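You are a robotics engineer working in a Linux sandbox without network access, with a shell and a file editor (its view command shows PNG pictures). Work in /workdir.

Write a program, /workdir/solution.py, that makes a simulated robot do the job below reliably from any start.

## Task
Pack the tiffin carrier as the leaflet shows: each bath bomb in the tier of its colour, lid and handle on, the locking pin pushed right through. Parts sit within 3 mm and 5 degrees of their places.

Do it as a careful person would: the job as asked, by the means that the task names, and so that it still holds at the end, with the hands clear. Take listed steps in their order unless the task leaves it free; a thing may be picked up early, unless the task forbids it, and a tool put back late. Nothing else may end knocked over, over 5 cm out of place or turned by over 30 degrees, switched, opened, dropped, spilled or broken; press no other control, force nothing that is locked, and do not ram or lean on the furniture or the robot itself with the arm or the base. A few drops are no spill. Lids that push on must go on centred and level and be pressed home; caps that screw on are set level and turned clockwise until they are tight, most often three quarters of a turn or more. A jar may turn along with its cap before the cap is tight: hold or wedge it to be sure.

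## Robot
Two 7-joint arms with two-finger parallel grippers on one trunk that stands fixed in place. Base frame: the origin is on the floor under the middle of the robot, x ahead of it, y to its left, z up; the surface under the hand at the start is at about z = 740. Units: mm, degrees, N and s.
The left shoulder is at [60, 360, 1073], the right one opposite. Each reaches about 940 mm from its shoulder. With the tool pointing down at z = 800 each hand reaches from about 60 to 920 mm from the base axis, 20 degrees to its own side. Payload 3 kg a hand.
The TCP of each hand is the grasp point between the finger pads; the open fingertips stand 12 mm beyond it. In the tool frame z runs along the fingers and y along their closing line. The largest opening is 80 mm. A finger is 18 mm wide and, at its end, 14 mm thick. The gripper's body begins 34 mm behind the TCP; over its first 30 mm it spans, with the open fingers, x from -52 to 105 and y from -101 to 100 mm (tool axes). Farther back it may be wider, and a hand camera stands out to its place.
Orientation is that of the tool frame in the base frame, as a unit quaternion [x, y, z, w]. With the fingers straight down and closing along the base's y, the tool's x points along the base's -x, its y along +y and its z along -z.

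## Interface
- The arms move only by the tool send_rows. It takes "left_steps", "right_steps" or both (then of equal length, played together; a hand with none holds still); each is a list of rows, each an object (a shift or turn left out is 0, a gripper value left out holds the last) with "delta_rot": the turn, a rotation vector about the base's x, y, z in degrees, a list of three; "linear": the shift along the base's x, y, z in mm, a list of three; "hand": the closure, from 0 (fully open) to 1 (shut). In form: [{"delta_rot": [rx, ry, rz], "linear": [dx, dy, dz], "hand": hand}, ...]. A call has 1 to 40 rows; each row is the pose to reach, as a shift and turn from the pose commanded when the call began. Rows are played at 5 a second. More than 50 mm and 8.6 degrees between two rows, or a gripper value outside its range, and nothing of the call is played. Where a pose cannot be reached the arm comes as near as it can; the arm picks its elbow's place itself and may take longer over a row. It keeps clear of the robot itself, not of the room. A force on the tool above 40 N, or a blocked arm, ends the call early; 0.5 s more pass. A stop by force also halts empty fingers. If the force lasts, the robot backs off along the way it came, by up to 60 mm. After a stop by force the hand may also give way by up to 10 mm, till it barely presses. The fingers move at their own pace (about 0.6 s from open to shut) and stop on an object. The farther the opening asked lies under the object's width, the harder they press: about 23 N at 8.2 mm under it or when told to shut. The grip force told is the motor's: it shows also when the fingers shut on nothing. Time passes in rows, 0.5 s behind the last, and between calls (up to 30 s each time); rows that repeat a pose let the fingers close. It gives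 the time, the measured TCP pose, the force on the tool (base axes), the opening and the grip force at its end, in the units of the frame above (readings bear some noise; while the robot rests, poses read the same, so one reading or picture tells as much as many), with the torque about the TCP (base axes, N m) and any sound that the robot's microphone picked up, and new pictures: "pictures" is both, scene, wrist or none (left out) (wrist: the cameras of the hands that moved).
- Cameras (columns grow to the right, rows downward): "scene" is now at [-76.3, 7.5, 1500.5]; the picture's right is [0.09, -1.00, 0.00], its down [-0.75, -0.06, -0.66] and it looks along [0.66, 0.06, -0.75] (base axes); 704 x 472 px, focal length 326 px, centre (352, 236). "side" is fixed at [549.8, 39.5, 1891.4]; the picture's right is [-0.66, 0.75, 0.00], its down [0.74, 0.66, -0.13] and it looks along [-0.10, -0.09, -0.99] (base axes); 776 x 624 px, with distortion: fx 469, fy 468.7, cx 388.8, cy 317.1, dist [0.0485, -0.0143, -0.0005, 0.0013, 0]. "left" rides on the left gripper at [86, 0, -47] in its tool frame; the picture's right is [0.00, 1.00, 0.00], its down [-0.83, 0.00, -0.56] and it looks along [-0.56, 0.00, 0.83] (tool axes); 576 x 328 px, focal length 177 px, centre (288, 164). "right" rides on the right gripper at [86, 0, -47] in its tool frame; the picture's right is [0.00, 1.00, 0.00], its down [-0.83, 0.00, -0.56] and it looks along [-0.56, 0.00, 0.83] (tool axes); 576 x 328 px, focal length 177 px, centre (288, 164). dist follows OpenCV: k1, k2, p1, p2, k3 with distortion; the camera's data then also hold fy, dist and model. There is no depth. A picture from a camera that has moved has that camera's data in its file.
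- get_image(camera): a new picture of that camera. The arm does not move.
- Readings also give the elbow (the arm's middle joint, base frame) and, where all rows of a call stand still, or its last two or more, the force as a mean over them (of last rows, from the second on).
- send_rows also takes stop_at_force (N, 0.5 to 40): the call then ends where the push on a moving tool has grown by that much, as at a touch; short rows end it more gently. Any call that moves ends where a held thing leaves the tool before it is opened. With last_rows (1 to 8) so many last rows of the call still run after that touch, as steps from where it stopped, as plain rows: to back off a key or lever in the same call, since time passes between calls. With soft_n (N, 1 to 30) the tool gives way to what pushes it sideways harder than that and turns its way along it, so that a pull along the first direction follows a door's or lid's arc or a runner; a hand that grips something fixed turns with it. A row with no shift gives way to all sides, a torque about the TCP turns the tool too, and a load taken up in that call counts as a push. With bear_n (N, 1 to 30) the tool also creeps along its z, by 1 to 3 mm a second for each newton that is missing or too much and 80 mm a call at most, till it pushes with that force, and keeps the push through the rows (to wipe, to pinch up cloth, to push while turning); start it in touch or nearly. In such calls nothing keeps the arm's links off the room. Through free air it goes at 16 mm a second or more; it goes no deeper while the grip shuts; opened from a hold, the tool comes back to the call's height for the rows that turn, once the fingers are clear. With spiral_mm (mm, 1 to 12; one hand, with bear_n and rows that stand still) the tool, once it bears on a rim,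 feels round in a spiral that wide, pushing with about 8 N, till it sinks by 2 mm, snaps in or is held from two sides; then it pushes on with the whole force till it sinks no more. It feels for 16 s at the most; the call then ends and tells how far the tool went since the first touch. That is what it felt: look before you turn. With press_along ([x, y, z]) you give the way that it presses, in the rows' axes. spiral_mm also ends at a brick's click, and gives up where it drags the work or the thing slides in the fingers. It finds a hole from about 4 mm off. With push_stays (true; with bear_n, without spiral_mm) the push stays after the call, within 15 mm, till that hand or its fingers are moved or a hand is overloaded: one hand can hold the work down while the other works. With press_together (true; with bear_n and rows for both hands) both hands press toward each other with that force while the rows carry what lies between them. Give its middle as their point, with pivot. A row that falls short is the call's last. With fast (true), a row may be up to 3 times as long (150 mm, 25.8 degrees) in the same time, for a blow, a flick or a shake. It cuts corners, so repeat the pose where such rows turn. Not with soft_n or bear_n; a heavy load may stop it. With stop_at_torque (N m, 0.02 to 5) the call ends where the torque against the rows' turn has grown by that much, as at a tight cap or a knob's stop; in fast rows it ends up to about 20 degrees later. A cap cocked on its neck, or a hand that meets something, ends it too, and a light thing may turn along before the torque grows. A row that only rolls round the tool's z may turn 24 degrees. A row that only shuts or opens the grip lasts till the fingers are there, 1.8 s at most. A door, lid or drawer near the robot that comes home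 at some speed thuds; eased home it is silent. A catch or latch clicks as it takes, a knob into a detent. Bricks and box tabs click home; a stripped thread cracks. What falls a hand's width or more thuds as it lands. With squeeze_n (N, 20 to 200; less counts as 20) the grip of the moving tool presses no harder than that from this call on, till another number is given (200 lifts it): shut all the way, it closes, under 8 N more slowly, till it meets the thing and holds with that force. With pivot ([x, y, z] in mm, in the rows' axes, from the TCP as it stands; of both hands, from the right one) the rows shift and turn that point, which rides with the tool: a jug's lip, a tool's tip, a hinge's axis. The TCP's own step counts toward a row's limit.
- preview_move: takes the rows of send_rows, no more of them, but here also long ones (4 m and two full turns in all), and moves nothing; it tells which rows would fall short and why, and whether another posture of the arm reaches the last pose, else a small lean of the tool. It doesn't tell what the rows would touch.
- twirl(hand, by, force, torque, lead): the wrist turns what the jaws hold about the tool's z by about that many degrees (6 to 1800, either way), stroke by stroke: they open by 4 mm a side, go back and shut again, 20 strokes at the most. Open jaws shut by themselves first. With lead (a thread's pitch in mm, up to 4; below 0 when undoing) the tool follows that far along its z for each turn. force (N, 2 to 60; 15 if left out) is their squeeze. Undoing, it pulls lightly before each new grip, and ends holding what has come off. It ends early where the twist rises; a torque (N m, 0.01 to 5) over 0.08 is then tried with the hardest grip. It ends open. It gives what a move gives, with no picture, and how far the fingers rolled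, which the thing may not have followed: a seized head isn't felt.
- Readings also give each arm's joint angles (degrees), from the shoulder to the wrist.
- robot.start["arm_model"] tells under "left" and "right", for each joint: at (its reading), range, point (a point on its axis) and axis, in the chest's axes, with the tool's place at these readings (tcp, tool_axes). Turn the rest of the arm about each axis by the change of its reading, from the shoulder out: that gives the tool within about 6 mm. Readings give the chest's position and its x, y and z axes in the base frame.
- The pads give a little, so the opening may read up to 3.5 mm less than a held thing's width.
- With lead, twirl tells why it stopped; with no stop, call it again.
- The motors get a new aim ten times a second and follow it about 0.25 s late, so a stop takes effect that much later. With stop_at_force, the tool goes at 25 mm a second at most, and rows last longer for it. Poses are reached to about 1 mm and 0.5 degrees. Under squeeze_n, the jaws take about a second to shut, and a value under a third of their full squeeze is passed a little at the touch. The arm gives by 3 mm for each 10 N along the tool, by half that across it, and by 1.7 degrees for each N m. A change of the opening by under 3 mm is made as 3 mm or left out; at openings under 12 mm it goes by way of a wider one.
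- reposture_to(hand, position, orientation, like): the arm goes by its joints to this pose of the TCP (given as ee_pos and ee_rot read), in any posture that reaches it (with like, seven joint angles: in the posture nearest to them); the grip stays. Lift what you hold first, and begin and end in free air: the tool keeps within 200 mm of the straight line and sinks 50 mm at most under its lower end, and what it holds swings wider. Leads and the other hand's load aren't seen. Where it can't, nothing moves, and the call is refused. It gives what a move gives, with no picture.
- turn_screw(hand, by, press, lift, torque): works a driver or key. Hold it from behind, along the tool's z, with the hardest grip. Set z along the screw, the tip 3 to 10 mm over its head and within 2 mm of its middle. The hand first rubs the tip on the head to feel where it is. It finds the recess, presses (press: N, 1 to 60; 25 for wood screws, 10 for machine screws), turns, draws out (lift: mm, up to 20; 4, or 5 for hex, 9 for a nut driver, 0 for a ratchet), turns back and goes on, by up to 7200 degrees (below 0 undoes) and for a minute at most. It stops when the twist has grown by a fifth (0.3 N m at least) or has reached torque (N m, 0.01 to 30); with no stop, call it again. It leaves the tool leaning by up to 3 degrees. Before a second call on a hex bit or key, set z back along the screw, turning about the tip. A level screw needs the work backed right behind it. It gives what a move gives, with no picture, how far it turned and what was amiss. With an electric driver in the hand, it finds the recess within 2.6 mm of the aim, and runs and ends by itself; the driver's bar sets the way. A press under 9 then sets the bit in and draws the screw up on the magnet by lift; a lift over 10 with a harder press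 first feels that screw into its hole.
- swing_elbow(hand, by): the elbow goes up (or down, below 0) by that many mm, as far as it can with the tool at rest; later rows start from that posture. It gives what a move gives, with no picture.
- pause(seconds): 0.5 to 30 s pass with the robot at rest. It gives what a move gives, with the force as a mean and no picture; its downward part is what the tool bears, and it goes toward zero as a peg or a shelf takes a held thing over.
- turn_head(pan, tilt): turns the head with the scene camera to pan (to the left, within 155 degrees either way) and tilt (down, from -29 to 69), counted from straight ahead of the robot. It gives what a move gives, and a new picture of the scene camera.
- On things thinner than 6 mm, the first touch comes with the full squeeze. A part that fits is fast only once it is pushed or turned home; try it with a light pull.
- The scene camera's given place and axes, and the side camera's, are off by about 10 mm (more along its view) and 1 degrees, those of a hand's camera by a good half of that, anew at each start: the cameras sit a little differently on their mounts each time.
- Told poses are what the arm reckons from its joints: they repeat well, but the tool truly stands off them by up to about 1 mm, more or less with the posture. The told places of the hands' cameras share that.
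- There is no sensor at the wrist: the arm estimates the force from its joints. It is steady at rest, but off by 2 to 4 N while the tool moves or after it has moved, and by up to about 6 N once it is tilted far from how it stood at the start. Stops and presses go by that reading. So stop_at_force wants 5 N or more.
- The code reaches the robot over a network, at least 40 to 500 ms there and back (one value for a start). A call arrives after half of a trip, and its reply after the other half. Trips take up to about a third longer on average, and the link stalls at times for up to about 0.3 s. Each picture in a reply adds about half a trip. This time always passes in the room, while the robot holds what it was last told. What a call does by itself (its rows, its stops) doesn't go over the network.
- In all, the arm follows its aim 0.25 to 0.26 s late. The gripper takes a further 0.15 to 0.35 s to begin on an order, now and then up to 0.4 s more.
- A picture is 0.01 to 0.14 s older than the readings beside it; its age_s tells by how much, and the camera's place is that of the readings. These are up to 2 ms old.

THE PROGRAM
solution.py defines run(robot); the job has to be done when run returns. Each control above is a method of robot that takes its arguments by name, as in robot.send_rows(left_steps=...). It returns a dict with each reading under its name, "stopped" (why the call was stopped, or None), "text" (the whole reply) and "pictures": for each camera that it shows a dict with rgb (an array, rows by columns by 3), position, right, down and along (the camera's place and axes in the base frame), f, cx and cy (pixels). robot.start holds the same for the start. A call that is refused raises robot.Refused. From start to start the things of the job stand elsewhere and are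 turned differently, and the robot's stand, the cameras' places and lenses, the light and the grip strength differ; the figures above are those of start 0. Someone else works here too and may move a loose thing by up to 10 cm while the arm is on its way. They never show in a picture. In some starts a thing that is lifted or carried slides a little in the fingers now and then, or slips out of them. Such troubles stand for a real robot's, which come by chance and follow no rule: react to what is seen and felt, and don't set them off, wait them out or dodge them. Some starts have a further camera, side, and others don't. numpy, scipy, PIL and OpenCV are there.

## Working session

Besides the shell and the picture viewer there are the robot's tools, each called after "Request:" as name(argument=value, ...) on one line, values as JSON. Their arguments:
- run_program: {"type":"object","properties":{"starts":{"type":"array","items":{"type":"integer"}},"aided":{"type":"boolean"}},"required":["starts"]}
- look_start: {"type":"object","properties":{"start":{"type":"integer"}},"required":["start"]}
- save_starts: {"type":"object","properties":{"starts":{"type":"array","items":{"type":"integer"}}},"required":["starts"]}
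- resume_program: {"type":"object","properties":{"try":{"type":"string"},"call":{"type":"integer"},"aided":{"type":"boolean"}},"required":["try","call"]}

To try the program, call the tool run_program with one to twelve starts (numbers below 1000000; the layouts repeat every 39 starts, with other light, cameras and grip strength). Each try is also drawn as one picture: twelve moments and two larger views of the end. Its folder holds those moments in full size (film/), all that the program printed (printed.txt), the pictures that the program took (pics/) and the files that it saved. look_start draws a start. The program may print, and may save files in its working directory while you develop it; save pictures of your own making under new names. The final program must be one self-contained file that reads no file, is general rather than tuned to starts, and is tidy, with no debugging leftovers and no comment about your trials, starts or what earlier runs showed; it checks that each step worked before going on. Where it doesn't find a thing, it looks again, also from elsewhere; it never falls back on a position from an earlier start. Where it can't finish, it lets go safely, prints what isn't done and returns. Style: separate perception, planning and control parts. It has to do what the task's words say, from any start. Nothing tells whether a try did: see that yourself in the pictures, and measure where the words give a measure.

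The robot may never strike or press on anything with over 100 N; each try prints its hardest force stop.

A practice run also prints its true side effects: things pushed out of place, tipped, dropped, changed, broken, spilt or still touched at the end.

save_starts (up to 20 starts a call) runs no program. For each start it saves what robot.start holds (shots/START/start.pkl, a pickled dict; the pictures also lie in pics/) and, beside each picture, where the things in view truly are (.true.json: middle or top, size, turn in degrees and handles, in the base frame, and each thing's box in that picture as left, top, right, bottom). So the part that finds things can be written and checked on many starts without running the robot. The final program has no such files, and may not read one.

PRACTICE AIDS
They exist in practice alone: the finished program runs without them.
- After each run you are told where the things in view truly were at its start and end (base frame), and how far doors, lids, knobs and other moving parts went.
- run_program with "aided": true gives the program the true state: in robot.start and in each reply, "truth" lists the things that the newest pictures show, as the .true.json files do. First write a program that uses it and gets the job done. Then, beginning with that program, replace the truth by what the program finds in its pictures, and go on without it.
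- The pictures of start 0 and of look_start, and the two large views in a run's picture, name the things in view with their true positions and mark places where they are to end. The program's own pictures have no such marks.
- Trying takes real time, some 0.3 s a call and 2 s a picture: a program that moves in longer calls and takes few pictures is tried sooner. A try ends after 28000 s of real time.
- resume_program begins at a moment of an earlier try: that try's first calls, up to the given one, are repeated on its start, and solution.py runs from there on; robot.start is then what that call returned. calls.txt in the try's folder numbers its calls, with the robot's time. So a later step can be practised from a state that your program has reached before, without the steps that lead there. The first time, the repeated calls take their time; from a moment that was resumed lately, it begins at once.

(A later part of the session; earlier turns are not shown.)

```bash
cd /workdir && cat src/c_scene.py
```

```text
# How far a fit may move a thing, in mm and degrees along and about its parent's axes.
STANDING = np.array([4, 4, 0.05, 0.02, 0.02, 4])
LOOSE = np.array([3, 3, 3, 3, 3, 3])
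PLAY = np.array([0.7, 0.7, 0.1, 0.1, 0.1, 1.5])  # of a part on its seat
GRIPPED = np.array([1.2, 1.5, 2.5, 2, 3, 1.5])
# The share of a thing's outline that has to lie on edges of the picture: anywhere, and where it is expected.
SEEN, FAINT = 0.45, 0.33
LEAST_OUTLINE = 20  # with fewer points of its outline in view, a thing counts as out of sight


class Scene:
    """All things of the job, and the means to find them and to measure their poses in pictures."""

    def __init__(self):
        self.frame, self.lid, self.handle, self.pin = make_frame(), make_lid(), make_handle(), make_pin()
        self.rest, self.leaflet = make_rest(), make_leaflet()
        self.tiers, self.bombs = [make_tier(c) for c in COLOURS], [make_bomb(c) for c in COLOURS]
        self.parts = [*self.tiers, *self.bombs, self.lid, self.frame, self.handle, self.pin]
        self.things = [*self.parts, self.rest, self.leaflet]

    def known(self):
        return [thing for thing in self.things if thing.known]

    def members(self, thing):
        """The thing and all that it carries."""
        return [member for member in self.known() if thing in member.lineage]

    def held(self):
        return next((part for part in self.parts if part.parent in HANDS), None)

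    def slack(self, thing, views):
        """Height and lean are left to a fit only where they are open, and on the table only with several pictures."""
        if thing is self.pin and all(view.hand == thing.parent for view in views):
            return GRIPPED * (1, 1, 0.4, 1, 0.1, 1)  # its own hand's camera sees it edge on
        if thing.parent in HANDS:
            return GRIPPED
        return LOOSE if thing.parent is self.frame or (thing.perches and len(views) > 2) else STANDING

    def fit(self, views, things, reaches=(4, 2.5, 1.5), calibrate=False):
        """Moves the things till their outlines lie on the pictures' edges; with calibrate the cameras' mounts, too.

        Every picture but the last is allowed a small error of its arm's pose, and every part they carry its play."""
        eyes = list({view.eye for view in views}) if calibrate else []
        riders = [member for thing in things for member in self.members(thing) if member not in things]
        slots = {item: 6 * k + np.arange(6) for k, item in enumerate([*things, *riders, *eyes, *views])}
        spreads = [self.slack(thing, views) for thing in things] + [PLAY] * len(riders) + [np.repeat((6.0, 0.7), 3)] * len(eyes)
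        total = np.zeros(6 * len(slots))
        for view in views:
            doubt = 1 if calibrate else 0.001 if view is views[-1] else 1 if view.hand == views[-1].hand else 3
            spreads.append(np.repeat((0.35, 0.05), 3) * doubt)
            total[slots[view]] = view.arm_error
        stiffness = np.concatenate(spreads) ** -2.0
        for thing in things:
            if thing.parent in HANDS:
                total[slots[thing]] = difference(thing.pose @ inv(thing.gripped), np.eye(4))
        for reach in reaches:
            contours = [Contour(view, member, self.known()) for view in views for member in (*things, *riders)]
            terms = [self.linearised(contour, reach, slots) for contour in contours if len(contour) >= 5]
            step = np.zeros_like(total)
            for tolerance in (reach, reach / 2, reach / 3, reach / 4):
                matrix, pull = np.diag(stiffness), -stiffness * total
                for columns, slopes, offsets, weights in terms:
                    weights = weights / (1 + ((offsets - slopes @ step[columns]) / tolerance) ** 2) / 0.8 ** 2
                    # An outline that is half a pixel too wide or too narrow all round says little about the range.
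                    weighted = (slopes - weights @ slopes / (weights.sum() + 0.5 ** -2)) * weights[:, None]
                    matrix[np.ix_(columns, columns)] += weighted.T @ slopes
                    pull[columns] += weighted.T @ offsets
                step = np.linalg.solve(matrix, pull)
            for thing in things:
                pivot = np.eye(4) if thing.parent in HANDS else thing.pose
                thing.pose = moved(pivot, step[slots[thing]]) @ inv(pivot) @ thing.pose
                if self.slack(thing, views) is STANDING and not thing.perches:
                    height = TABLE if thing.parent is None else TIER_FLOOR
                    thing.pose = shift(*thing.pose[:2, 3], height) @ spin(Z, bearing(thing.pose[:, 0]))
            for eye in eyes:
                eye.correction = moved(eye.correction, step[slots[eye]])
            for view in views:
                view.nudge(step[slots[view]])
            for item in (*things, *eyes, *views):
                total[slots[item]] += step[slots[item]]

    @staticmethod
    def linearised(contour, reach, slots):
        """A contour's offsets from the picture's edges, and how they change with the unknowns that bear on them."""
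        view = contour.view
        points, gradients = contour.gradients()
        blocks = {}
        for thing in filter(slots.__contains__, contour.thing.lineage):
            parent = thing.parent_pose(view.tools)
            blocks[thing] = levers(points, gradients, parent, (parent if thing.parent in HANDS else view.place(thing))[:3, 3])
        if view.eye in slots:
            blocks[view.eye] = -levers(points, gradients, view.told, view.camera[:3, 3])
        if contour.thing.holder != view.hand:
            blocks[view] = -levers(points, gradients, np.eye(4), view.camera[:3, 3])
        return np.concatenate([slots[item] for item in blocks]), np.hstack(list(blocks.values())), *contour.measure(reach)

    def support(self, views, thing, tolerance=1.5):
        """The share of the visible outline of a thing and its load that lies on edges, and that outline's length."""
        hits = length = 0
        for view, member in itertools.product(views, self.members(thing)):
            contour = Contour(view, member, self.known())
            if len(contour):
                offsets, weights = contour.measure(max(2, tolerance))
                hits, length = hits + ((np.abs(offsets) < tolerance) & (weights > 0.25)).sum(), length + len(contour)
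        return hits / (length + 5), length

    def likeness(self, thing):
        """The thing with its load as one body, whose topmost member comes first."""
        members = self.members(thing)
        if len(members) <= 1:
            return thing
        tools = dict.fromkeys(HANDS, np.eye(4))
        frames = {member: inv(thing.placed(tools)) @ member.placed(tools) for member in members}
        members.sort(key=lambda member: -carry(frames[member], member.solids[0].centre)[2])
        solids = [solid.at(frames[member]) for member in members if member not in self.bombs for solid in member.solids]
        return Thing(thing.name, solids, twins=thing.twins)

    def adopt(self, views, thing, matches):
        """Fits the thing from the likeliest of some (score, pose). Leaves it at the best, and gives its support."""
        matches, best = sorted(matches, key=lambda match: -match[0])[:3], (0.0, 0.0, None)
        for score, thing.pose in matches:
            if score > 0.6 * matches[0][0]:
                self.fit(views, [thing], (6, 4, 2.5))
                if thing in self.tiers and thing.parent is None:
                    thing.pose = thing.pose @ spin(Z, lug_bearing(views, thing))
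                    self.fit(views, [thing], (2,))
                share, length = self.support(views, thing, 2)
                share *= length >= LEAST_OUTLINE and not self.mistaken(views, thing, share)
                best = max(best, (share * score, share, thing.pose), key=lambda match: match[0])
        thing.pose = best[2]
        return best[1]

    def mistaken(self, views, thing, share):
        """Whether a round part was fitted to a spot of the table where the pictures show another that looks much the same."""
        radii = {part: np.ptp(part.corners[:, 1]) / 2 for part in (*self.bombs, *self.tiers, self.frame)
                 if part.known and part.parent is None}
        return thing in radii and any(
            rival is not thing and norm((rival.pose - thing.pose)[:2, 3]) < radius + radii[thing] - 8
            and self.support(views, rival, 3)[0] >= max(SEEN, 0.8 * share) for rival, radius in radii.items())

    def find(self, views, thing, around=None, radius=150, least=SEEN):
        """Seeks a thing on the table, everywhere or near a point. Where it isn't found, the old belief stays."""
        before, body = (thing.parent, thing.pose), self.likeness(thing)
        thing.parent = None
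        matches = [climb(views, body, start, scatter_on_table) for start in sightings(views, body, around, radius)]
        if self.adopt(views, thing, matches) >= least:
            return True
        thing.parent, thing.pose = before
        return False

    def find_leaflet(self, views):
        """The leaflet stands behind the work and faces the robot. Its white alone doesn't tell it from a wall."""
        spots = np.array([shift(x, y, TABLE) @ spin(Z, yaw)
                          for x in range(600, 950, 7) for y in range(-300, 401, 50) for yaw in range(-114, -65, 4)])
        starts = spots[np.argsort(-resemblance(views, self.leaflet, spots))[:3]]
        self.adopt(views, self.leaflet, [climb(views, self.leaflet, start, scatter_on_table) for start in starts])

    def track(self, views, thing, drag=0):
        """Measures a thing that should be close to where it is believed, and gives its support and its outline's length.

        It may also have been dragged a part of the given way, or have slid down in the fingers; a tier on the table may
        have its lugs elsewhere. A fit from such a start has to be clearly the better one."""
        before, best = (thing.pose, thing.gripped), (-1,)
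        if thing.parent in HANDS:
            drag = views[-1].tools[thing.parent][2, :3] * -14
        trials = [(np.eye(4), (2.5, 1.5), 1.1), (np.eye(4), (6, 4, 2.5, 1.5), 1)]
        if norm(drag) > 5:
            trials += [(pose(drag * part), (4, 2.5, 1.5), 1) for part in (0.25, 0.5, 0.75, 1)]
        if thing in self.tiers and thing.parent is None:
            trials.append((thing.pose @ spin(Z, lug_bearing(views, thing)) @ inv(thing.pose), (4, 2.5, 1.5), 1))
        for motion, reaches, favour in trials:
            thing.pose, thing.gripped = (motion @ start for start in before)
            self.fit(views, [thing], reaches)
            share, length = self.support(views, thing)
            best = max(best, (favour * share * (length + 5), share, length, thing.pose, thing.gripped), key=lambda t: t[0])
            if share > 0.85 and length > 60:
                break
        _, share, length, *fitted = best
        thing.pose, thing.gripped = fitted if share >= FAINT and length >= LEAST_OUTLINE else before
        return share, length

    def empty_tiers(self, view):
        """Yields the tiers on the table that are believed empty and that the picture shows from close above."""
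        for tier in self.tiers:
            if self.members(tier) == [tier] and tier.parent is None:
                sight = view.camera[:3, 3] - tier.pose[:3, 3]
                if norm(sight) < 330 and angle_between(sight, Z) < 45 and self.track([view], tier)[0] >= SEEN:
                    yield tier

    def find_in_tier(self, view, bomb, tier):
        """Seeks a bath bomb in a tier. Either face shows as a disc of its colour, and in its own tier as a brighter one."""
        cell, others = 0.5, [thing for thing in self.known() if thing is not bomb]
        grid = np.mgrid[-50:50:cell, -50:50:cell].transpose(1, 2, 0)
        points = carry(view.place(tier), np.dstack([grid, np.full(grid.shape[:2], TIER_FLOOR + BOMB_TOP - 1)]))
        pixels, ranges = view.project(points), norm(points - view.camera[:3, 3], axis=-1)[::4, ::4]
        clear = view.trace(pixels[::4, ::4].reshape(-1, 2), others)[0].reshape(ranges.shape) > ranges
        clear = cv2.erode(np.kron(clear, np.ones((4, 4))) * sample(view.open_sight, pixels), np.ones((9, 9)))

        def mean(values, inner, outer):
            radii = norm(np.mgrid[-60:61, -60:61], axis=0) * cell
            ring = ((radii >= inner) & (radii < outer)).astype(float)
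            return cv2.filter2D(values * clear, -1, ring) / (cv2.filter2D(clear, -1, ring) + 1e-6)

        colour = bomb.solids[0].material
        brightness = np.log(sample(view.rgb, pixels).max(-1) + 10)
        signal = brightness if colour == tier.solids[0].material else sample(view.material(colour), pixels)
        score = np.maximum(*(mean(signal, edge - 2.5, edge) - mean(signal, edge, edge + 2.5) for edge in (23.5, 25)))
        best = np.unravel_index((score * (norm(grid, axis=-1) < 18)).argmax(), score.shape)
        found = score[best] > 0.28
        if found:
            bomb.parent, bomb.pose = tier, shift(*grid[best], TIER_FLOOR)
        return found

    def find_in_hand(self, views, part):
        """Seeks a part that may have slid or turned between the fingers."""
        before, body = part.pose, self.likeness(part)
        body.parent = part.parent
        score, part.gripped = climb(views, body, before, scatter_in_grip)
        found = self.adopt(views, part, [(score, part.gripped)]) >= SEEN
        part.pose = part.gripped = part.pose if found else before
        return found


@lru_cache(32)
def probes(thing):
    """For each material of a thing, points just inside and well outside its edges, with weights of either sign."""
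    groups, rng = {}, np.random.default_rng(0)
    for solid in thing.solids:
        start, end, first, second = solid.edges
        pick = rng.choice(len(start), 200, p=norm(end - start, axis=1) / norm(end - start, axis=1).sum())
        middle, outward = (start + end)[pick] / 2, unit(first + second)[pick]
        depth = np.clip(0.25 * solid.radius, 5, 25)
        inner = middle - outward * min(0.4 * thickness(solid), depth)
        outer = middle + outward * depth
        free = np.min([part.distance(outer) for part in thing.solids if part.material == solid.material], 0) > depth / 2
        count = int(np.clip(solid.radius * 1.2, 8, 70))
        groups.setdefault(solid.material, []).append(np.stack([inner[free][:count], outer[free][:count]], 1))
    pairs = {material: np.vstack(group) for material, group in groups.items()}
    shares = unit([len(pair) ** 0.25 for pair in pairs.values()]) ** 2
    return [(material, pair.reshape(-1, 3), np.tile((1, -1), len(pair)) * share / len(pair))
            for (material, pair), share in zip(pairs.items(), shares)]


def thickness(solid):
    return np.ptp(solid.corners @ solid.planes[:, :3].T, axis=0).min()


def resemblance(views, thing, poses):
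    """For each pose, how much more the thing's inside than its surroundings look like its materials."""
    total = np.zeros(len(poses))
    for view in views:
        frames = (inv(view.camera) @ thing.parent_pose(view.tools) @ poses).astype(np.float32)
        for material, points, weights in probes(thing):
            local = points.astype(np.float32) @ frames[:, :3, :3].transpose(0, 2, 1) + frames[:, None, :3, 3]
            total += sample(view.material(material), view.pixels(local)) @ weights
    return total


def sightings(views, thing, around, radius):
    """Yields a pose for each spot of the table over which the pictures show the thing's main material."""
    mark, cell = thing.solids[0], 5.0
    grid = np.mgrid[150:1150:cell, -650:750:cell].transpose(1, 2, 0)
    for stance in (*thing.stances, *thing.perches):
        centre = carry(stance, mark.centre)
        points = np.dstack([grid, np.full(grid.shape[:2], TABLE + centre[2])])
        pixels = [view.project(points) for view in views]
        votes = sum(sample(view.material(mark.material), at) for view, at in zip(views, pixels))
        votes /= sum(sample(view.open_sight, at) for view, at in zip(views, pixels)) + 0.5
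        size = 0.5 * mark.radius / cell
        votes = cv2.GaussianBlur(votes, (0, 0), size) - cv2.GaussianBlur(votes, (0, 0), 2 * size)
        if around is not None:
            votes[norm(grid - around[:2], axis=-1) > radius] = 0
        peaks = (votes == cv2.dilate(votes, np.ones((7, 7)))) & (votes > max(0.3 * votes.max(), 0.01))
        for spot in grid[peaks][np.argsort(-votes[peaks])[:4]]:
            yield shift(*(spot - centre[:2]), TABLE) @ stance


def scatter_on_table(thing, poses, scale, rng):
    """The poses, shifted and turned at random about the thing's main solid."""
    mark, count = thing.solids[0], len(poses)
    yaws = np.where(rng.random(count) < scale, rng.uniform(0, 360, count), rng.normal(0, 10 * scale, count))
    centres = poses[:, :3] @ (*mark.centre, 1)
    centres[:, :2] += rng.normal(0, scale * (4 + 0.15 * mark.radius), (count, 2))
    poses[:, :3, :3] = Rotation.from_rotvec(np.outer(yaws, Z), degrees=True).as_matrix() @ poses[:, :3, :3]
    poses[:, :3, 3] = centres - poses[:, :3, :3] @ mark.centre
    return poses


def scatter_in_grip(thing, poses, scale, rng):
    """The poses, slid and turned at random in the plane of the finger pads."""
    steps = rng.normal(0, scale, (len(poses), 6)) * (5, 0.5, 5, 2, 12, 2)
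    poses[:, :3] = Rotation.from_rotvec(steps[:, 3:], degrees=True).as_matrix() @ poses[:, :3]
    poses[:, :3, 3] += steps[:, :3]
    return poses


def climb(views, thing, start, scatter):
    """A random search from a pose toward more resemblance. Gives the best score and its pose."""
    rng, poses = np.random.default_rng(0), start[None]
    for scale in (1, 0.7, 0.5, 0.3, 0.15):
        parents = poses[rng.integers(len(poses), size=100 if thing.twins is ROUND else 240)]
        trials = np.vstack([poses, scatter(thing, parents, scale, rng)])
        scores = resemblance(views, thing, trials)
        poses = trials[np.argsort(-scores)[:8]]
    return scores.max(), poses[0]


def lug_bearing(views, tier):
    """How far the tier's lugs stand turned from where they are believed. They show as pairs of specks around it."""
    angles, body, total = np.radians(np.arange(0, 360, 2)), Solid("", disc(0, TIER_RIM + 1, 45.5)), np.zeros(180)
    rings = np.array([np.column_stack([radius * np.cos(angles), radius * np.sin(angles), np.full(180, height)])
                      for radius in (48, 50, 52) for height in (28, 32)])
    for view in views:
        frame = view.place(tier)
        eye, pixels = carry(inv(frame), view.camera[:3, 3]), view.project(carry(frame, rings))
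        clear = np.isinf(body.first_hit(eye, unit(rings.reshape(-1, 3) - eye))).reshape(-1, 180)
        clear &= sample(view.open_sight, pixels) > 0.99
        logs = np.log(sample(view.rgb, pixels) + 8)
        specks = np.minimum(norm(logs - median_filter(logs, (1, 21, 1), mode="wrap"), axis=-1), 0.5) * clear
        total += (specks - clear * specks.sum() / max(clear.sum(), 1)).mean(0) * min(1, 200 / norm(eye)) ** 2
    total = total[:90] + total[90:]
    return wrap(2.0 * (sum(np.roll(total, step) for step in (-6, -5, 5, 6)) - total).argmax(), 180)
```

```bash
cd /workdir && cat src/d_kinematics.py src/f_control.py
```

```text
# ======================================================================================
# Planning
# ======================================================================================

class Kinematics:
    """One arm's geometry. Of the postures that reach a pose it takes the one with the least twist in the arm."""

    TWISTS = np.array([0, 0, 2, 0, 1, 0]) * 1e-3
    COLUMN, MOVING, FOREARM, HAND = slice(0, 6), slice(6, None), slice(13, 20), slice(20, None)  # of the spheres

    def __init__(self, model, chest):
        self.readings, self.ranges = np.array(model["at"]), np.array(model["range"])
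        self.points, self.axes = carry(chest, model["point"]), unit(model["axis"]) @ chest[:3, :3].T
        self.tool = chest @ pose(model["tcp"], Rotation.from_matrix(np.transpose(model["tool_axes"])).as_matrix())
        # Short of the stops, of a stretched elbow and of a flipped wrist. Close to its shoulder the arm gains
        # a little beyond the elbow's stop by swinging the elbow out.
        self.usable = np.clip(self.ranges + ((0, 0), (0, 0), (0, 0), (0, 5), (0, 0), (10, 0), (10, -10)),
                              np.array([-130, -80, -70, 38, -100, -90, -360])[:, None],
                              np.array([130, 85, 70, 180, 100, 150, 360])[:, None])
        self.doubtful = []  # poses of which the real arm fell short

    def forward(self, joints):
        """For each row of joint angles: the tool's pose, and each joint's place and axis."""
        turn, offset = np.tile(np.eye(3), (len(joints), 1, 1)), np.zeros((len(joints), 3))
        points, axes = [], []
        for point, axis, change in zip(self.points, self.axes, (joints - self.readings).T):
            points.append(turn @ point + offset)
            axes.append(turn @ axis)
            turn = turn @ Rotation.from_rotvec(np.outer(change, axis), degrees=True).as_matrix()
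            offset = points[-1] - turn @ point
        frames = np.tile(np.eye(4), (len(joints), 1, 1))
        frames[:, :3, :3], frames[:, :3, 3] = turn, offset
        return frames @ self.tool, np.stack(points, 1), np.stack(axes, 1)

    def solve(self, targets):
        """The joint angles for each tool pose, and the strain: 0 at ease, rising near a limit, infinite beyond."""
        targets = np.array(targets)
        joints = np.tile([0.0, 15, 0, 105, 0, 60, 0], (len(targets), 1))
        joints[:, 0] = bearing((targets[:, :3, 3] - self.points[0]).T) * self.axes[0, 2]
        for _ in range(20):
            tools, points, axes = self.forward(joints)
            error = np.hstack([targets[:, :3, 3] - tools[:, :3, 3], 200 * (targets[:, :3, 2] - tools[:, :3, 2])])
            slopes = np.radians(np.dstack([np.cross(axes, tools[:, None, :3, 3] - points),
                                           200 * np.cross(axes, tools[:, None, :3, 2])]))[:, :6]
            stiffness = slopes @ slopes.transpose(0, 2, 1) + np.diag(self.TWISTS + 1e-3)
            step = np.linalg.solve(stiffness, slopes @ error[..., None] - (self.TWISTS * joints[:, :6])[..., None])[..., 0]
            joints[:, :6] += step / np.maximum(1, np.abs(step).max(1, keepdims=True) / 20)
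        have, want = tools[:, :3, 0], targets[:, :3, 0]
        roll = np.degrees(np.arctan2((np.cross(have, want) * axes[:, 6]).sum(1), (have * want).sum(1)))
        joints[:, 6] = wrap(roll - self.ranges[6].mean()) + self.ranges[6].mean()
        margins = np.minimum(joints - self.usable[:, 0], self.usable[:, 1] - joints)
        strain = np.clip(1 - margins / (30, 25, 40, 22, 50, 20, 35), 0, 1) ** 2 @ (4, 4, 4, 12, 4, 4, 4)
        for doubt in self.doubtful:
            strain += 20 * (norm((targets - doubt)[:, :3] * (100, 100, 100, 1), axis=(1, 2)) < 25)
        return joints, np.where((norm(error, axis=1) < 1) & (margins > 0).all(1), strain, np.inf)

    def elbow_height(self, joints):
        return self.forward(joints[None])[1][0, 3, 2]

    def spheres(self, joints):
        """Balls around the column, the upper arm, the forearm, the wrist and the hand, as centres and radii."""
        tools, points, axes = self.forward(np.atleast_2d(joints))
        shoulder, elbow, wrist = points[:, 0], points[:, 3], points[:, 4]
        centres = [shoulder - Z * drop for drop in (280, 190, 100)]
        centres += [shoulder + axes[:, 1] * side for side in (-60, 0, 60)]
        centres += [shoulder + (elbow - shoulder) * t for t in (0.33, 0.66)]
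        centres += [elbow + axes[:, 3] * side for side in (-30, 0, 30)]
        # Toward the wrist the forearm swings out to the robot's middle.
        forearm = [(0.2, 0, 72), (0.4, 25, 68), (0.6, 70, 50), (0.8, 82, 48), (1, 80, 54), (1, 25, 58), (1, -25, 56)]
        inward = axes[:, 5] * -np.sign(self.points[0, 1])
        centres += [elbow + (wrist - elbow) * t + inward * side for t, side, _ in forearm]
        centres += [(wrist + tools[:, :3] @ (0, 0, -220, 1)) / 2 + inward * side for side in (20, -20)]
        hand = [(0, 0, -255, 55), (0, 0, -195, 55), (0, 0, -130, 55), (0, -65, -130, 42), (0, 0, -65, 55),
                (0, 72, -65, 46), (0, -72, -65, 46), (88, 0, -66, 30), (0, 28, -10, 34), (0, -28, -10, 34)]
        centres += [tools[:, :3] @ (*ball[:3], 1) for ball in hand]
        return np.stack(centres, 1), np.array([85] * 11 + [ball[2] for ball in forearm] + [58] * 2 + [ball[3] for ball in hand])


def leg(start, end, step=35.0, winding=0, via=()):
    """Poses along the straight way, or by way of some points. With winding it turns the long way round the vertical."""
    *_, z, w = Rotation.from_matrix(end[:3, :3] @ start[:3, :3].T).as_quat()
    yaw = wrap(np.degrees(2 * np.arctan2(z, w)))
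    yaw -= 360 * winding * np.sign(yaw)
    lean, corners = difference(spin(Z, -yaw) @ end, start)[3:], np.array([start[:3, 3], *via, end[:3, 3]])
    marks = np.cumsum(np.r_[0, norm(np.diff(corners, axis=0), axis=1)])
    count = int(max(marks[-1] / step, (abs(yaw) + norm(lean)) / 8)) + 1
    t = np.arange(1, count + 1) / count
    turns = Rotation.from_rotvec(np.outer(t, Z * yaw), degrees=True) * Rotation.from_rotvec(np.outer(t, lean), degrees=True)
    positions = np.column_stack([np.interp(t * marks[-1], marks, axis) for axis in corners.T])
    return [pose(position, turn @ start[:3, :3]) for position, turn in zip(positions, turns.as_matrix())]


# ======================================================================================
# Control
# ======================================================================================

class Trouble(Exception):
    """A step didn't go as planned."""


class Rig:
    """The robot's arms, grippers and hand cameras."""

    def __init__(self, robot):
        self.robot, self.reading, self.arm_model = robot, robot.start, robot.start["arm_model"]
        self.aims = self.tools  # the commanded poses, from which rows are counted
        self.eyes = {hand: Eye() for hand in HANDS}

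    @property
    def tools(self):
        return {hand: pose(self.reading[f"{hand}_ee_pos"], Rotation.from_quat(self.reading[f"{hand}_ee_rot"]).as_matrix())
                for hand in HANDS}

    @property
    def openings(self):
        return {hand: self.reading[f"{hand}_grip_width"] for hand in HANDS}

    def joints(self, hand):
        return np.array(self.reading[f"{hand}_joint angles"])

    def miss(self, hand, target):
        """How far the tool is from a pose, in mm and in degrees."""
        return norm(difference(target, self.tools[hand]).reshape(2, 3), axis=1)

    def holds(self, hand, width):
        """Whether the fingers press on something of about that width."""
        return self.reading[f"{hand}_grasp_force"] > 3 and abs(self.openings[hand] - width) < max(2.5, 0.4 * width)

    def send(self, hand, rows, **options):
        try:
            self.reading = self.robot.send_rows(**{f"{hand}_steps": rows}, **options)
        except self.robot.Refused as refusal:
            raise Trouble(f"a move was refused: {refusal}") from refusal
        if self.reading["stopped"]:
            self.aims[hand] = self.tools[hand]

    def view(self, hand):
        picture = self.robot.get_image(camera=hand)["pictures"][hand]
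        return View(picture, self.eyes[hand], hand, self.tools, self.openings)

    def follow(self, hand, poses, **options):
        """Plays the poses. Gives False if the move was stopped or fell short."""
        steps = [difference(target, self.aims[hand]) for target in leg(self.aims[hand], poses[0]) + poses[1:] + poses[-1:]]
        self.send(hand, [{"linear": step[:3].tolist(), "delta_rot": step[3:].tolist()} for step in steps], **options)
        arrived = not self.reading["stopped"] and (self.miss(hand, poses[-1]) <= (8, 3)).all()
        self.aims[hand] = poses[-1] if arrived else self.tools[hand]
        return arrived

    def slide(self, hand, target, guard=None):
        """Goes straight to a pose; with a guard slowly, and no farther than to a touch of that force."""
        options = {} if guard is None else {"stop_at_force": guard}
        step = 20 if guard is None else max(5, self.miss(hand, target)[0] / 19)
        return self.follow(hand, leg(self.aims[hand], target, step), **options)

    def trim(self, hand, target, tolerance=(0.8, 0.5)):
        """In free air, takes out what is left between the tool and a pose close by."""
        for _ in range(3):
            if (self.miss(hand, target) <= tolerance).all():
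                break
            self.aims[hand] = self.tools[hand]
            self.slide(hand, target)

    def grip(self, hand, opening):
        """Drives the fingers to an opening, or against what is between them. Gives the opening reached."""
        self.send(hand, [{"hand": 1 - opening / 80}] * 7)
        return self.openings[hand]

    def release(self, hand, widening):
        """Opens the fingers by so much. If they stall, they are shut and opened anew."""
        width = self.openings[hand]
        for extra in (0, 0, 0.5, 1, 4):
            if self.grip(hand, width + widening + extra) > width + 0.65 * widening:
                return
            self.grip(hand, 0)
        raise Trouble(f"the {hand} hand doesn't open")

    def rearrange(self, control, hand, **arguments):
        """Changes the arm's posture by one of the robot's own controls, if it can."""
        with suppress(self.robot.Refused):
            self.reading = control(hand=hand, **arguments)
            self.aims[hand] = self.tools[hand]

    def raise_elbow(self, hand, height):
        self.rearrange(self.robot.swing_elbow, hand, by=float(height))

    def reposture(self, hand, joints):
        """Brings the arm into the posture nearest to these joint angles, and the tool back to where it is."""
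        tool = self.tools[hand]
        self.rearrange(self.robot.reposture_to, hand, position=tool[:3, 3].tolist(), like=joints.tolist(),
                       orientation=Rotation.from_matrix(tool[:3, :3]).as_quat().tolist())
```

```bash
cd /workdir && cat src/e_planning.py
```

```text
Step = namedtuple("Step", "part target ways free tolerance press drop marks", defaults=(1.0, 0.0, ()))
Step.__doc__ = """A part goes to its seat on a target (None: the table) along one of the ways, each a list of stops in the
target's frame. At the first stops it is still free, and is aligned within the tolerance; from there it goes straight
on, guided by the target, and is pressed so many mm beyond the last stop, or let go there to drop so many mm.
The marks are the points of the part that a second camera should watch."""
SEATED = (2.7, 3.5)  # mm and degrees
LIFT = 35  # how far a part is first raised
RISES = (0, 20, 45, 90, 150, 220, 300)  # by which a route may run higher than its ends
OFF_CENTRE = 2.5  # with a bath bomb that far from the middle of the pads, the fingers would jam in the tier
ELBOW_PLAY = 15  # the arm picks its elbow's place itself, so its wrist may stand that far from where it is planned


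def ways_along(part, *paths):
    return [[stop @ twin for stop in path] for path in paths for twin in part.twins]


def leaflet_steps(scene):
    """The job's steps in their order."""
    def stacking(part, level):
        # A part enters between the uprights from the side, with its lugs over their tops, and then goes down.
        seat, entry = FRAME_RIM - TIER_FOOT + level * (TIER_RIM - TIER_FOOT), UPRIGHT_TOP - LUG_BOTTOM + 5
        sinking = [shift(z=height) for height in (entry, entry - 15, seat)]
        paths = [[shift(0, side * 70, entry + 25)] + sinking for side in (1, -1)]
        return Step(part, scene.frame, ways_along(part, *paths), 2, 1.5)

    steps = []
    for level, (bomb, tier) in enumerate(zip(scene.bombs, scene.tiers)):
        drop = BOMB_GRIP / 2  # deeper in the tier the fingers would have no room to open
        lowering = [shift(z=height) for height in (TIER_RIM + 20, TIER_FLOOR + drop)]
        steps += [Step(bomb, tier, ways_along(bomb, lowering), 1, 1.2, 0, drop), stacking(tier, level)]
    capping = [shift(z=height) for height in (UPRIGHT_TOP + 15, UPRIGHT_TOP + 3, UPRIGHT_TOP - 8, HANDLE_SEAT)]
    depths = (-18, -3, 14, 45, 80, SHAFT)
    threading = [[end @ shift(depth - SHAFT - SOCKET_FACE, 0, UPRIGHT_HOLE) for depth in depths] for end in TWOFOLD]
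    sockets, shaft = [X * SOCKET_FACE, X * -SOCKET_FACE], [X * SHAFT * share for share in (0.4, 0.6, 0.8, 1)]
    return steps + [stacking(scene.lid, len(scene.tiers)),
                    Step(scene.handle, scene.frame, ways_along(scene.handle, capping), 2, 1.0, marks=sockets),
                    Step(scene.pin, scene.frame, ways_along(scene.pin, *threading), 1, 0.8, marks=shaft)]


def offset(part, placed, wanted):
    """How far a part is from a pose, in mm at its farthest corner."""
    return norm(carry(placed, part.corners) - carry(wanted, part.corners), axis=1).max()


def seated(step):
    """Whether the step's part lies on its target, on its seat."""
    if step.part.parent is not step.target:
        return False
    misses = np.array([difference(step.part.pose @ shift(z=step.drop), way[-1]) for way in step.ways])
    if len(step.part.twins) > 2:  # a turn about its own axis makes no odds
        axis = difference(step.part.twins[1], step.part.twins[0])[3:]
        misses[:, 3:] = np.cross(misses[:, 3:], unit(axis))
    return (norm(misses.reshape(-1, 2, 3), axis=2) < SEATED).all(1).any()


def parking(hand):
    return from_above((400, 430 if hand == "left" else -430, 1330))


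def survey_poses(hand):
    side = 1 if hand == "left" else -1
    spots = ((400, 330, 0), (520, 400, -70), (620, 200, -170), (540, 80, -90), (440, 40, 10), (520, 130, 80))
    return [from_above((x, side * y, TABLE + 320), side * yaw) for x, y, yaw in spots]


def facing(point, yaw, tilt, distance):
    """The tool's pose from which its camera looks at a point, along that bearing."""
    tool = from_above((0, 0, 0), yaw, tilt)
    return pose(point - carry(tool @ CAMERA, Z * distance)) @ tool


def other(hand):
    return HANDS[hand == "left"]


def backed_off(tool, distance=55):
    return tool @ shift(z=-distance)


def label(tool):
    return (tool.round(2) + 0.0).tobytes()


class Room:
    """A snapshot of all that one arm has to keep clear of."""

    def __init__(self, kinematics, points, other_arm):
        self.kinematics, self.points = kinematics, points
        centres, radii = other_arm
        self.other_centres, self.other_radii = centres.reshape(-1, 3), np.tile(radii, len(centres))
        self.tall_points = points[points[:, 2] > TABLE + 60][::3]
        self.postures, self.ratings = {}, {}

    def gap(self, solids, frames, enough=30.0, least=-np.inf):
        """The smallest distance to the table or a thing, up to enough. It ends early once that falls under least."""
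        corners, result = np.vstack([solid.corners for solid in solids]), enough
        for frame in frames:
            outline = carry(frame, corners)
            result = min(result, outline[:, 2].min() - TABLE)
            near = ((self.points > outline.min(0) - enough) & (self.points < outline.max(0) + enough)).all(1)
            local = carry(inv(frame), self.points[near])
            for solid in solids:
                close = local[norm(local - solid.centre, axis=1) < solid.radius + result]
                result = solid.distance(close).min(initial=result)
            if result < least:
                break
        return result

    def link_gap(self, joints):
        """The smallest distance of the links to the other arm and to tall things, and of the hand to its column."""
        arm = self.kinematics
        centres, radii = arm.spheres(joints)

        def gap(links, others, other_radii):
            return (norm(centres[:, links, None] - others, axis=-1) - radii[links, None] - other_radii).min(initial=np.inf)

        return min(gap(arm.MOVING, self.other_centres, self.other_radii), gap(arm.FOREARM, self.tall_points, ELBOW_PLAY),
                   gap(arm.HAND, centres[:, None, arm.COLUMN], radii[arm.COLUMN]))

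    def crowding(self, tool, joints, opening):
        """A cost for how little room the hand and the arm have at a pose; infinite if they touch anything."""
        key = label(tool), opening
        if key not in self.ratings:
            gaps = np.array([self.gap(fingers(opening), [tool]), self.gap(PALM, [tool]) - 3, self.link_gap(joints) - 5])
            self.ratings[key] = np.inf if gaps.min() <= 0 else np.clip(1 - gaps / (8, 20, 30), 0, 1) ** 2 @ (3, 5, 3)
        return self.ratings[key]

    def best(self, options):
        """Rates options of (handicap, tool poses, openings). Gives the cheapest one's index and its cost."""
        labels = [[label(tool) for tool in tools] for _, tools, _ in options]
        unsolved = {key: tool for keys, option in zip(labels, options) for key, tool in zip(keys, option[1])
                    if key not in self.postures}
        if unsolved:
            self.postures.update(zip(unsolved, np.column_stack(self.kinematics.solve(list(unsolved.values())))))
        postures = [np.array([self.postures[key] for key in keys]) for keys in labels]
        floors = [option[0] + rows[:, 7].max() + rows[:, 7].mean() + np.ptp(rows[:, 6]) / 180
                  for option, rows in zip(options, postures)]
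        choice, cost = None, np.inf
        for index in np.argsort(floors):
            if floors[index] >= cost:
                break
            worst = 0.0
            for tool, joints, opening in zip(options[index][1], postures[index][:, :7], options[index][2]):
                worst = max(worst, self.crowding(tool, joints, opening))
                if floors[index] + worst >= cost:
                    break
            else:
                choice, cost = index, floors[index] + worst
        return choice, cost

    def reachable(self, poses):
        joints, strain = self.kinematics.solve(poses)
        return np.isfinite(strain).all() and np.abs(np.diff(joints, axis=0)).max(initial=0) < 40 and self.link_gap(joints) > 0

    def route(self, start, end, solids, courses):
        """Legs that lead straight up, across and straight down, at the least cost in effort and closeness to things.

        A course is an effort, the two rises and the points on the way across. Gives None if all are barred."""
        lowest = min(0.0, self.gap(solids, [start]) - 1, self.gap(solids, [end]) - 1)

        @lru_cache(None)
        def vertical(at_end, rise):
            foot = end if at_end else start
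            poses = leg(foot, shift(z=rise) @ foot)
            return not rise or (self.gap(solids, poses, 1, lowest) >= lowest and self.reachable(poses))

        best, cost = None, np.inf
        for (effort, up, down, via), winding in itertools.product(sorted(courses), (0, 1)):
            effort += 50 * winding
            if effort < cost and vertical(False, up) and vertical(True, down):
                top_start, top_end = shift(z=up) @ start, shift(z=down) @ end
                across = leg(top_start, top_end, 25 if via else 35, winding, via)
                least = max(5, 30 - 5.8 * (cost - effort) ** (1 / 6))
                gap = self.gap(solids, [top_end, top_start] + across, 30, least)
                if gap > least and self.reachable([top_start] + across):
                    best = [leg(start, top_start)] * bool(up) + [across] + [leg(top_end, end)] * bool(down)
                    cost = effort + ((30 - gap) / 5.8) ** 6
        return best


class Planner:
    """Chooses viewpoints and routes from the robot's readings and the scene as it is believed to be."""

    def __init__(self, rig, scene):
        self.rig, self.scene = rig, scene
        chest = pose(rig.reading["chest position"], np.transpose(rig.reading["chest axes"]))
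        self.kinematics = {hand: Kinematics(rig.arm_model[hand], chest) for hand in HANDS}

    def posture(self, hand, tool):
        return self.kinematics[hand].solve([tool])[0][0]

    def twist(self, hand):
        """By how many degrees the arm has drifted from the posture that is planned with, and by how many mm its elbow sank."""
        arm, joints, planned = self.kinematics[hand], self.rig.joints(hand), self.posture(hand, self.rig.tools[hand])
        return np.abs(planned - joints).max(), arm.elbow_height(planned) - arm.elbow_height(joints)

    def obstacles(self, without):
        """Points on all things but those that the given thing or hand carries."""
        clouds = [carry(thing.placed(self.rig.tools), thing.cloud) for thing in self.scene.known() if without not in thing.lineage]
        return np.vstack([np.zeros((0, 3))] + clouds)

    def room(self, hand, without=None, parked=True):
        """What the hand has to keep clear of, with the other arm parked or where it is."""
        mate = other(hand)
        joints = self.posture(mate, parking(mate)) if parked else self.rig.joints(mate)
        return Room(self.kinematics[hand], self.obstacles(without or hand), self.kinematics[mate].spheres(joints))

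    def route(self, hand, end):
        """The legs that take the hand to a pose. A load is carried low, and so rather round the frame than over it."""
        start, solids, load = self.rig.tools[hand], hand_solids(self.rig.openings[hand]), self.scene.held()
        courses, floor = [(up, down, ()) for up, down in itertools.product(RISES, repeat=2)], np.inf
        if load and load.parent == hand:
            solids = solids + [Solid("load", carry(load.pose, load.corners))]
            floor = TABLE + start[2, 3] - carry(start @ load.pose, load.corners)[:, 2].min()
            ring = [(self.scene.frame.pose @ spin(Z, yaw) @ shift(radius))[:2, 3]
                    for yaw in range(0, 360, 30) for radius in (170, 260)]
            courses += [(up, down, ((*spot, start[2, 3] + up),))
                        for up, down, spot in itertools.product(RISES[:3], RISES[:3], ring)]

        def effort(up, down, via):
            corners = np.array([start[:3, 3], start[:3, 3] + Z * up, *via, end[:3, 3] + Z * down, end[:3, 3]])
            falls = (np.maximum(corners[:, 2] - floor, 0) / 100) ** 2
            return norm(np.diff(corners, axis=0), axis=1) @ (0.3 + (falls[1:] + falls[:-1]) / 2) + up / 10 + down / 10

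        return self.room(hand, parked=False).route(start, end, solids, [(effort(*course), *course) for course in courses])

    def goal(self, step, stop):
        """Where the part is at a stop, in the base frame."""
        return stop if step.target is None else step.target.placed(self.rig.tools) @ stop

    def way_out(self, step):
        """The shift that draws the part straight back from its target, to some way behind its last free stop."""
        placed = step.part.placed(self.rig.tools)
        way = min(step.ways, key=lambda way: offset(step.part, placed, self.goal(step, way[-1])))
        free, seat = (self.goal(step, way[index])[:3, 3] for index in (step.free - 1, -1))
        return unit(free - seat) * max(0, (free - placed[:3, 3]) @ unit(free - seat) + 11)

    def taking(self, step, failed):
        """What to take next for the step, with which hand and how. If the step's target stands badly, it is that."""
        for part in (step.part, step.target):
            handling = Handling(self, step, part)
            for aim in handling.aims() if part.grasps else ():
                choice = handling.grasp_for(aim, failed)
                if choice:
                    return part, *choice
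        return None

    def putting(self, step, grasp):
        """Where to put the part in hand for the step, or with no step just anywhere, and along which way."""
        handling = Handling(self, step, self.scene.held())
        for aim in handling.aims() if step else handling.lay_bys():
            way = handling.way_for(aim, grasp)
            if way:
                return aim, way
        return None

    def viewpoints(self, hands, point, yaws, tilts, distances):
        """Yields hands and poses that look at a point along about these bearings. Earlier values are preferred."""
        for hand in hands:
            room = self.room(hand)
            for yaw in yaws:
                choices = itertools.product(*map(enumerate, ((0, 30, -30, 60, -60), tilts, distances)))
                options = [(i / 2 + j + 1.5 * k, [facing(point, yaw + turn, tilt, distance)], [80])
                           for (i, turn), (j, tilt), (k, distance) in choices]
                index = room.best(options)[0]
                if index is not None:
                    yield hand, options[index][1][0]

    def close_ups(self, hand):
        """Yields poses for pictures from close by: of two plain parts, each from two sides."""
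        scene, handy = self.scene, (500, 200 if hand == "left" else -200, TABLE)
        points = [carry(part.pose, Z * 20) for part in (*scene.tiers, scene.lid, scene.bombs[0]) if part.known]
        for point in sorted(points, key=lambda point: norm(point - handy))[:2]:
            yield from self.viewpoints([hand], point, (-70, 70), (0, 15), (125, 150, 200))

    def side_views(self, hand, placed):
        """Yields poses from which to look at a part's long sides, slantwise from above."""
        yaws = [bearing(placed[:, 0]) + turn for turn in (70, -70, 140, -140)]
        yield from itertools.islice(self.viewpoints([hand], placed[:3, 3], yaws, (10, 25, 0), (170, 210, 260)), 3)

    def watch_posts(self, step, way):
        """Yields poses from which the other hand sees the step's marks across the plane of the pads, against the table."""
        rig, hand, leaflet = self.rig, step.part.parent, self.scene.leaflet
        first, last = (self.goal(step, stop) for stop in (way[0], way[-1]))
        centres, radii = self.kinematics[hand].spheres(rig.joints(hand))
        swept = np.vstack([centres + share * (last - first)[:3, 3] for share in (0, 0.5, 1)])
        room, options = Room(self.kinematics[other(hand)], self.obstacles(step.part), (swept, radii)), []
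        screens = [solid.at(rig.tools[hand]) for solid in hand_solids(rig.openings[hand])]
        screens += [solid.at(leaflet.pose) for solid in leaflet.solids if leaflet.known]
        marks = carry(first, step.marks)
        for yaw, tilt, distance in itertools.product(range(0, 360, 20), (0, 15, 30), (170, 220, 280)):
            tool = facing(marks.mean(0), yaw, tilt, distance)
            *_, along, eye = (tool @ CAMERA)[:3].T
            rays, across = unit(marks - eye), abs(along @ rig.tools[hand][:3, 1])
            screened = np.isfinite([solid.first_hit(eye, rays) for solid in screens]).any(0).mean()
            off_table = (eye[0] + (TABLE - eye[2]) * rays[:, 0] / rays[:, 2] < NEAR_EDGE).mean()
            if across > 0.35:
                options.append((distance / across / 40 + 15 * screened + 5 * off_table, [tool], [round(rig.openings[other(hand)])]))
        while (index := room.best(options)[0]) is not None:
            yield (tool := options[index][1][0])
            options = [option for option in options if angle_between(option[1][0][:3, 1], tool[:3, 1]) > 30]

    def lookouts(self, point):
        """Yields hands and poses from which to seek a thing: around the point if there is one, then over all the table.

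        While a hand holds something, only that hand looks."""
        load = self.scene.held()
        hands = [load.parent] if load else HANDS if point is None or point[1] > 0 else HANDS[::-1]
        if point is not None:
            yield from self.viewpoints(hands, point, (0, 100, -100), (0,), (240, 300, 380))
        for hand in hands:
            for tool in survey_poses(hand):
                yield hand, tool


class Handling:
    """Weighs how a part can be taken and put down for a step: on its seat, or first on a lay-by on the table."""

    def __init__(self, planner, step, part):
        self.planner, self.step, self.part = planner, step, part
        self.rooms = {hand: planner.room(hand, part) for hand in HANDS}

    def placing(self, aim, way, grip, grasp):
        """The tool's poses and openings that take the part, held so, along a way and let go of it."""
        tools = [self.planner.goal(aim, stop) @ grip for stop in way]
        widths = [round(grasp.width)] * len(tools) + [round(grasp.width + grasp.release)] * 2
        return tools + [tools[-1], backed_off(tools[-1])], widths

    def grasp_for(self, aim, failed=()):
        """The hand and the grasp with which the part is best taken for the aim; None if there is none."""
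        placed, options, grasps = self.part.placed(self.planner.rig.tools), [], []
        for grasp in grasps_in_tier(self.part) if self.part.parent in self.planner.scene.tiers else self.part.grasps:
            tool = placed @ grasp.tool
            if tool[2, 2] < -0.4 and min(carry(tool, solid.corners)[:, 2].min() for solid in hand_solids(grasp.opening)) > TABLE:
                taking = [tool, backed_off(tool), shift(z=LIFT) @ tool]
                handicap = grasp.cost + 5 * sum(tried is grasp for tried in failed)
                for way in aim.ways:
                    tools, openings = self.placing(aim, way, grasp.tool, grasp)
                    options.append((handicap, taking + tools, [round(grasp.opening)] * 3 + openings))
                    grasps.append(grasp)
        choices = {hand: room.best(options) for hand, room in self.rooms.items()}
        hand = min(HANDS, key=lambda hand: choices[hand][1])
        return None if choices[hand][0] is None else (hand, grasps[choices[hand][0]])

    def way_for(self, aim, grasp):
        """The best way for the part as it now sits in the hand; None if there is none."""
        hand, options = self.part.parent, []
        if aim.target in self.planner.scene.tiers and abs(self.part.pose[0, 3]) > OFF_CENTRE:
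            return None
        for way in aim.ways:
            tools, openings = self.placing(aim, way, inv(self.part.pose), grasp)
            turn = norm(difference(tools[0], self.planner.rig.tools[hand])[3:])
            options.append((turn / 180, tools, [max(0, opening - 5) for opening in openings]))
        index = self.rooms[hand].best(options)[0]
        return None if index is None else aim.ways[index]

    def lay_bys(self):
        """Yields aims that set the part down on free spots of the table, those between the two arms first."""
        part, spots = self.part, np.mgrid[340:700:20, -300:301:20].reshape(2, -1).T
        middle = (part.corners.min(0) + part.corners.max(0)) / 2
        room = KDTree(self.planner.obstacles(part)[::5, :2]).query(spots)[0] - norm(part.corners - middle, axis=1).max()
        costs = np.where(room > 20, norm((spots - (480, 0)) / (2, 1), axis=1) - 3 * np.minimum(room, 70), np.inf)
        yaws = range(0, 1 if part.twins is ROUND else 180 if part.twins is TWOFOLD else 360, 45)
        drops = (0, 10) if part is self.planner.scene.pin else (0,)  # the fingers may reach below the pin
        for _ in range(8):
            if np.isinf(costs.min()):
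                return
            spot = spots[costs.argmin()]
            costs[norm(spots - spot, axis=1) < 70] = np.inf
            for drop, stance, yaw in itertools.product(drops, part.stances, yaws):
                turned = spin(Z, yaw) @ stance
                placed = shift(*(spot - carry(turned, middle)[:2]), TABLE + drop) @ turned
                yield Step(part, None, ways_along(part, [shift(z=LIFT) @ placed, placed]), 1, 3, 0, drop)

    def serves(self, lay_by):
        """Whether the step could be done with the part, which may be the step's target, on that lay-by."""
        step, part, before = self.step, self.part, (self.part.parent, self.part.pose)
        part.parent, part.pose = None, shift(z=-lay_by.drop) @ lay_by.ways[0][-1]
        handling = self if part is step.part else Handling(self.planner, step, step.part)
        choice = handling.grasp_for(step)
        part.parent, part.pose = before
        return choice is not None

    def aims(self):
        if self.part is self.step.part:
            yield self.step
        yield from filter(self.serves, self.lay_bys())
```

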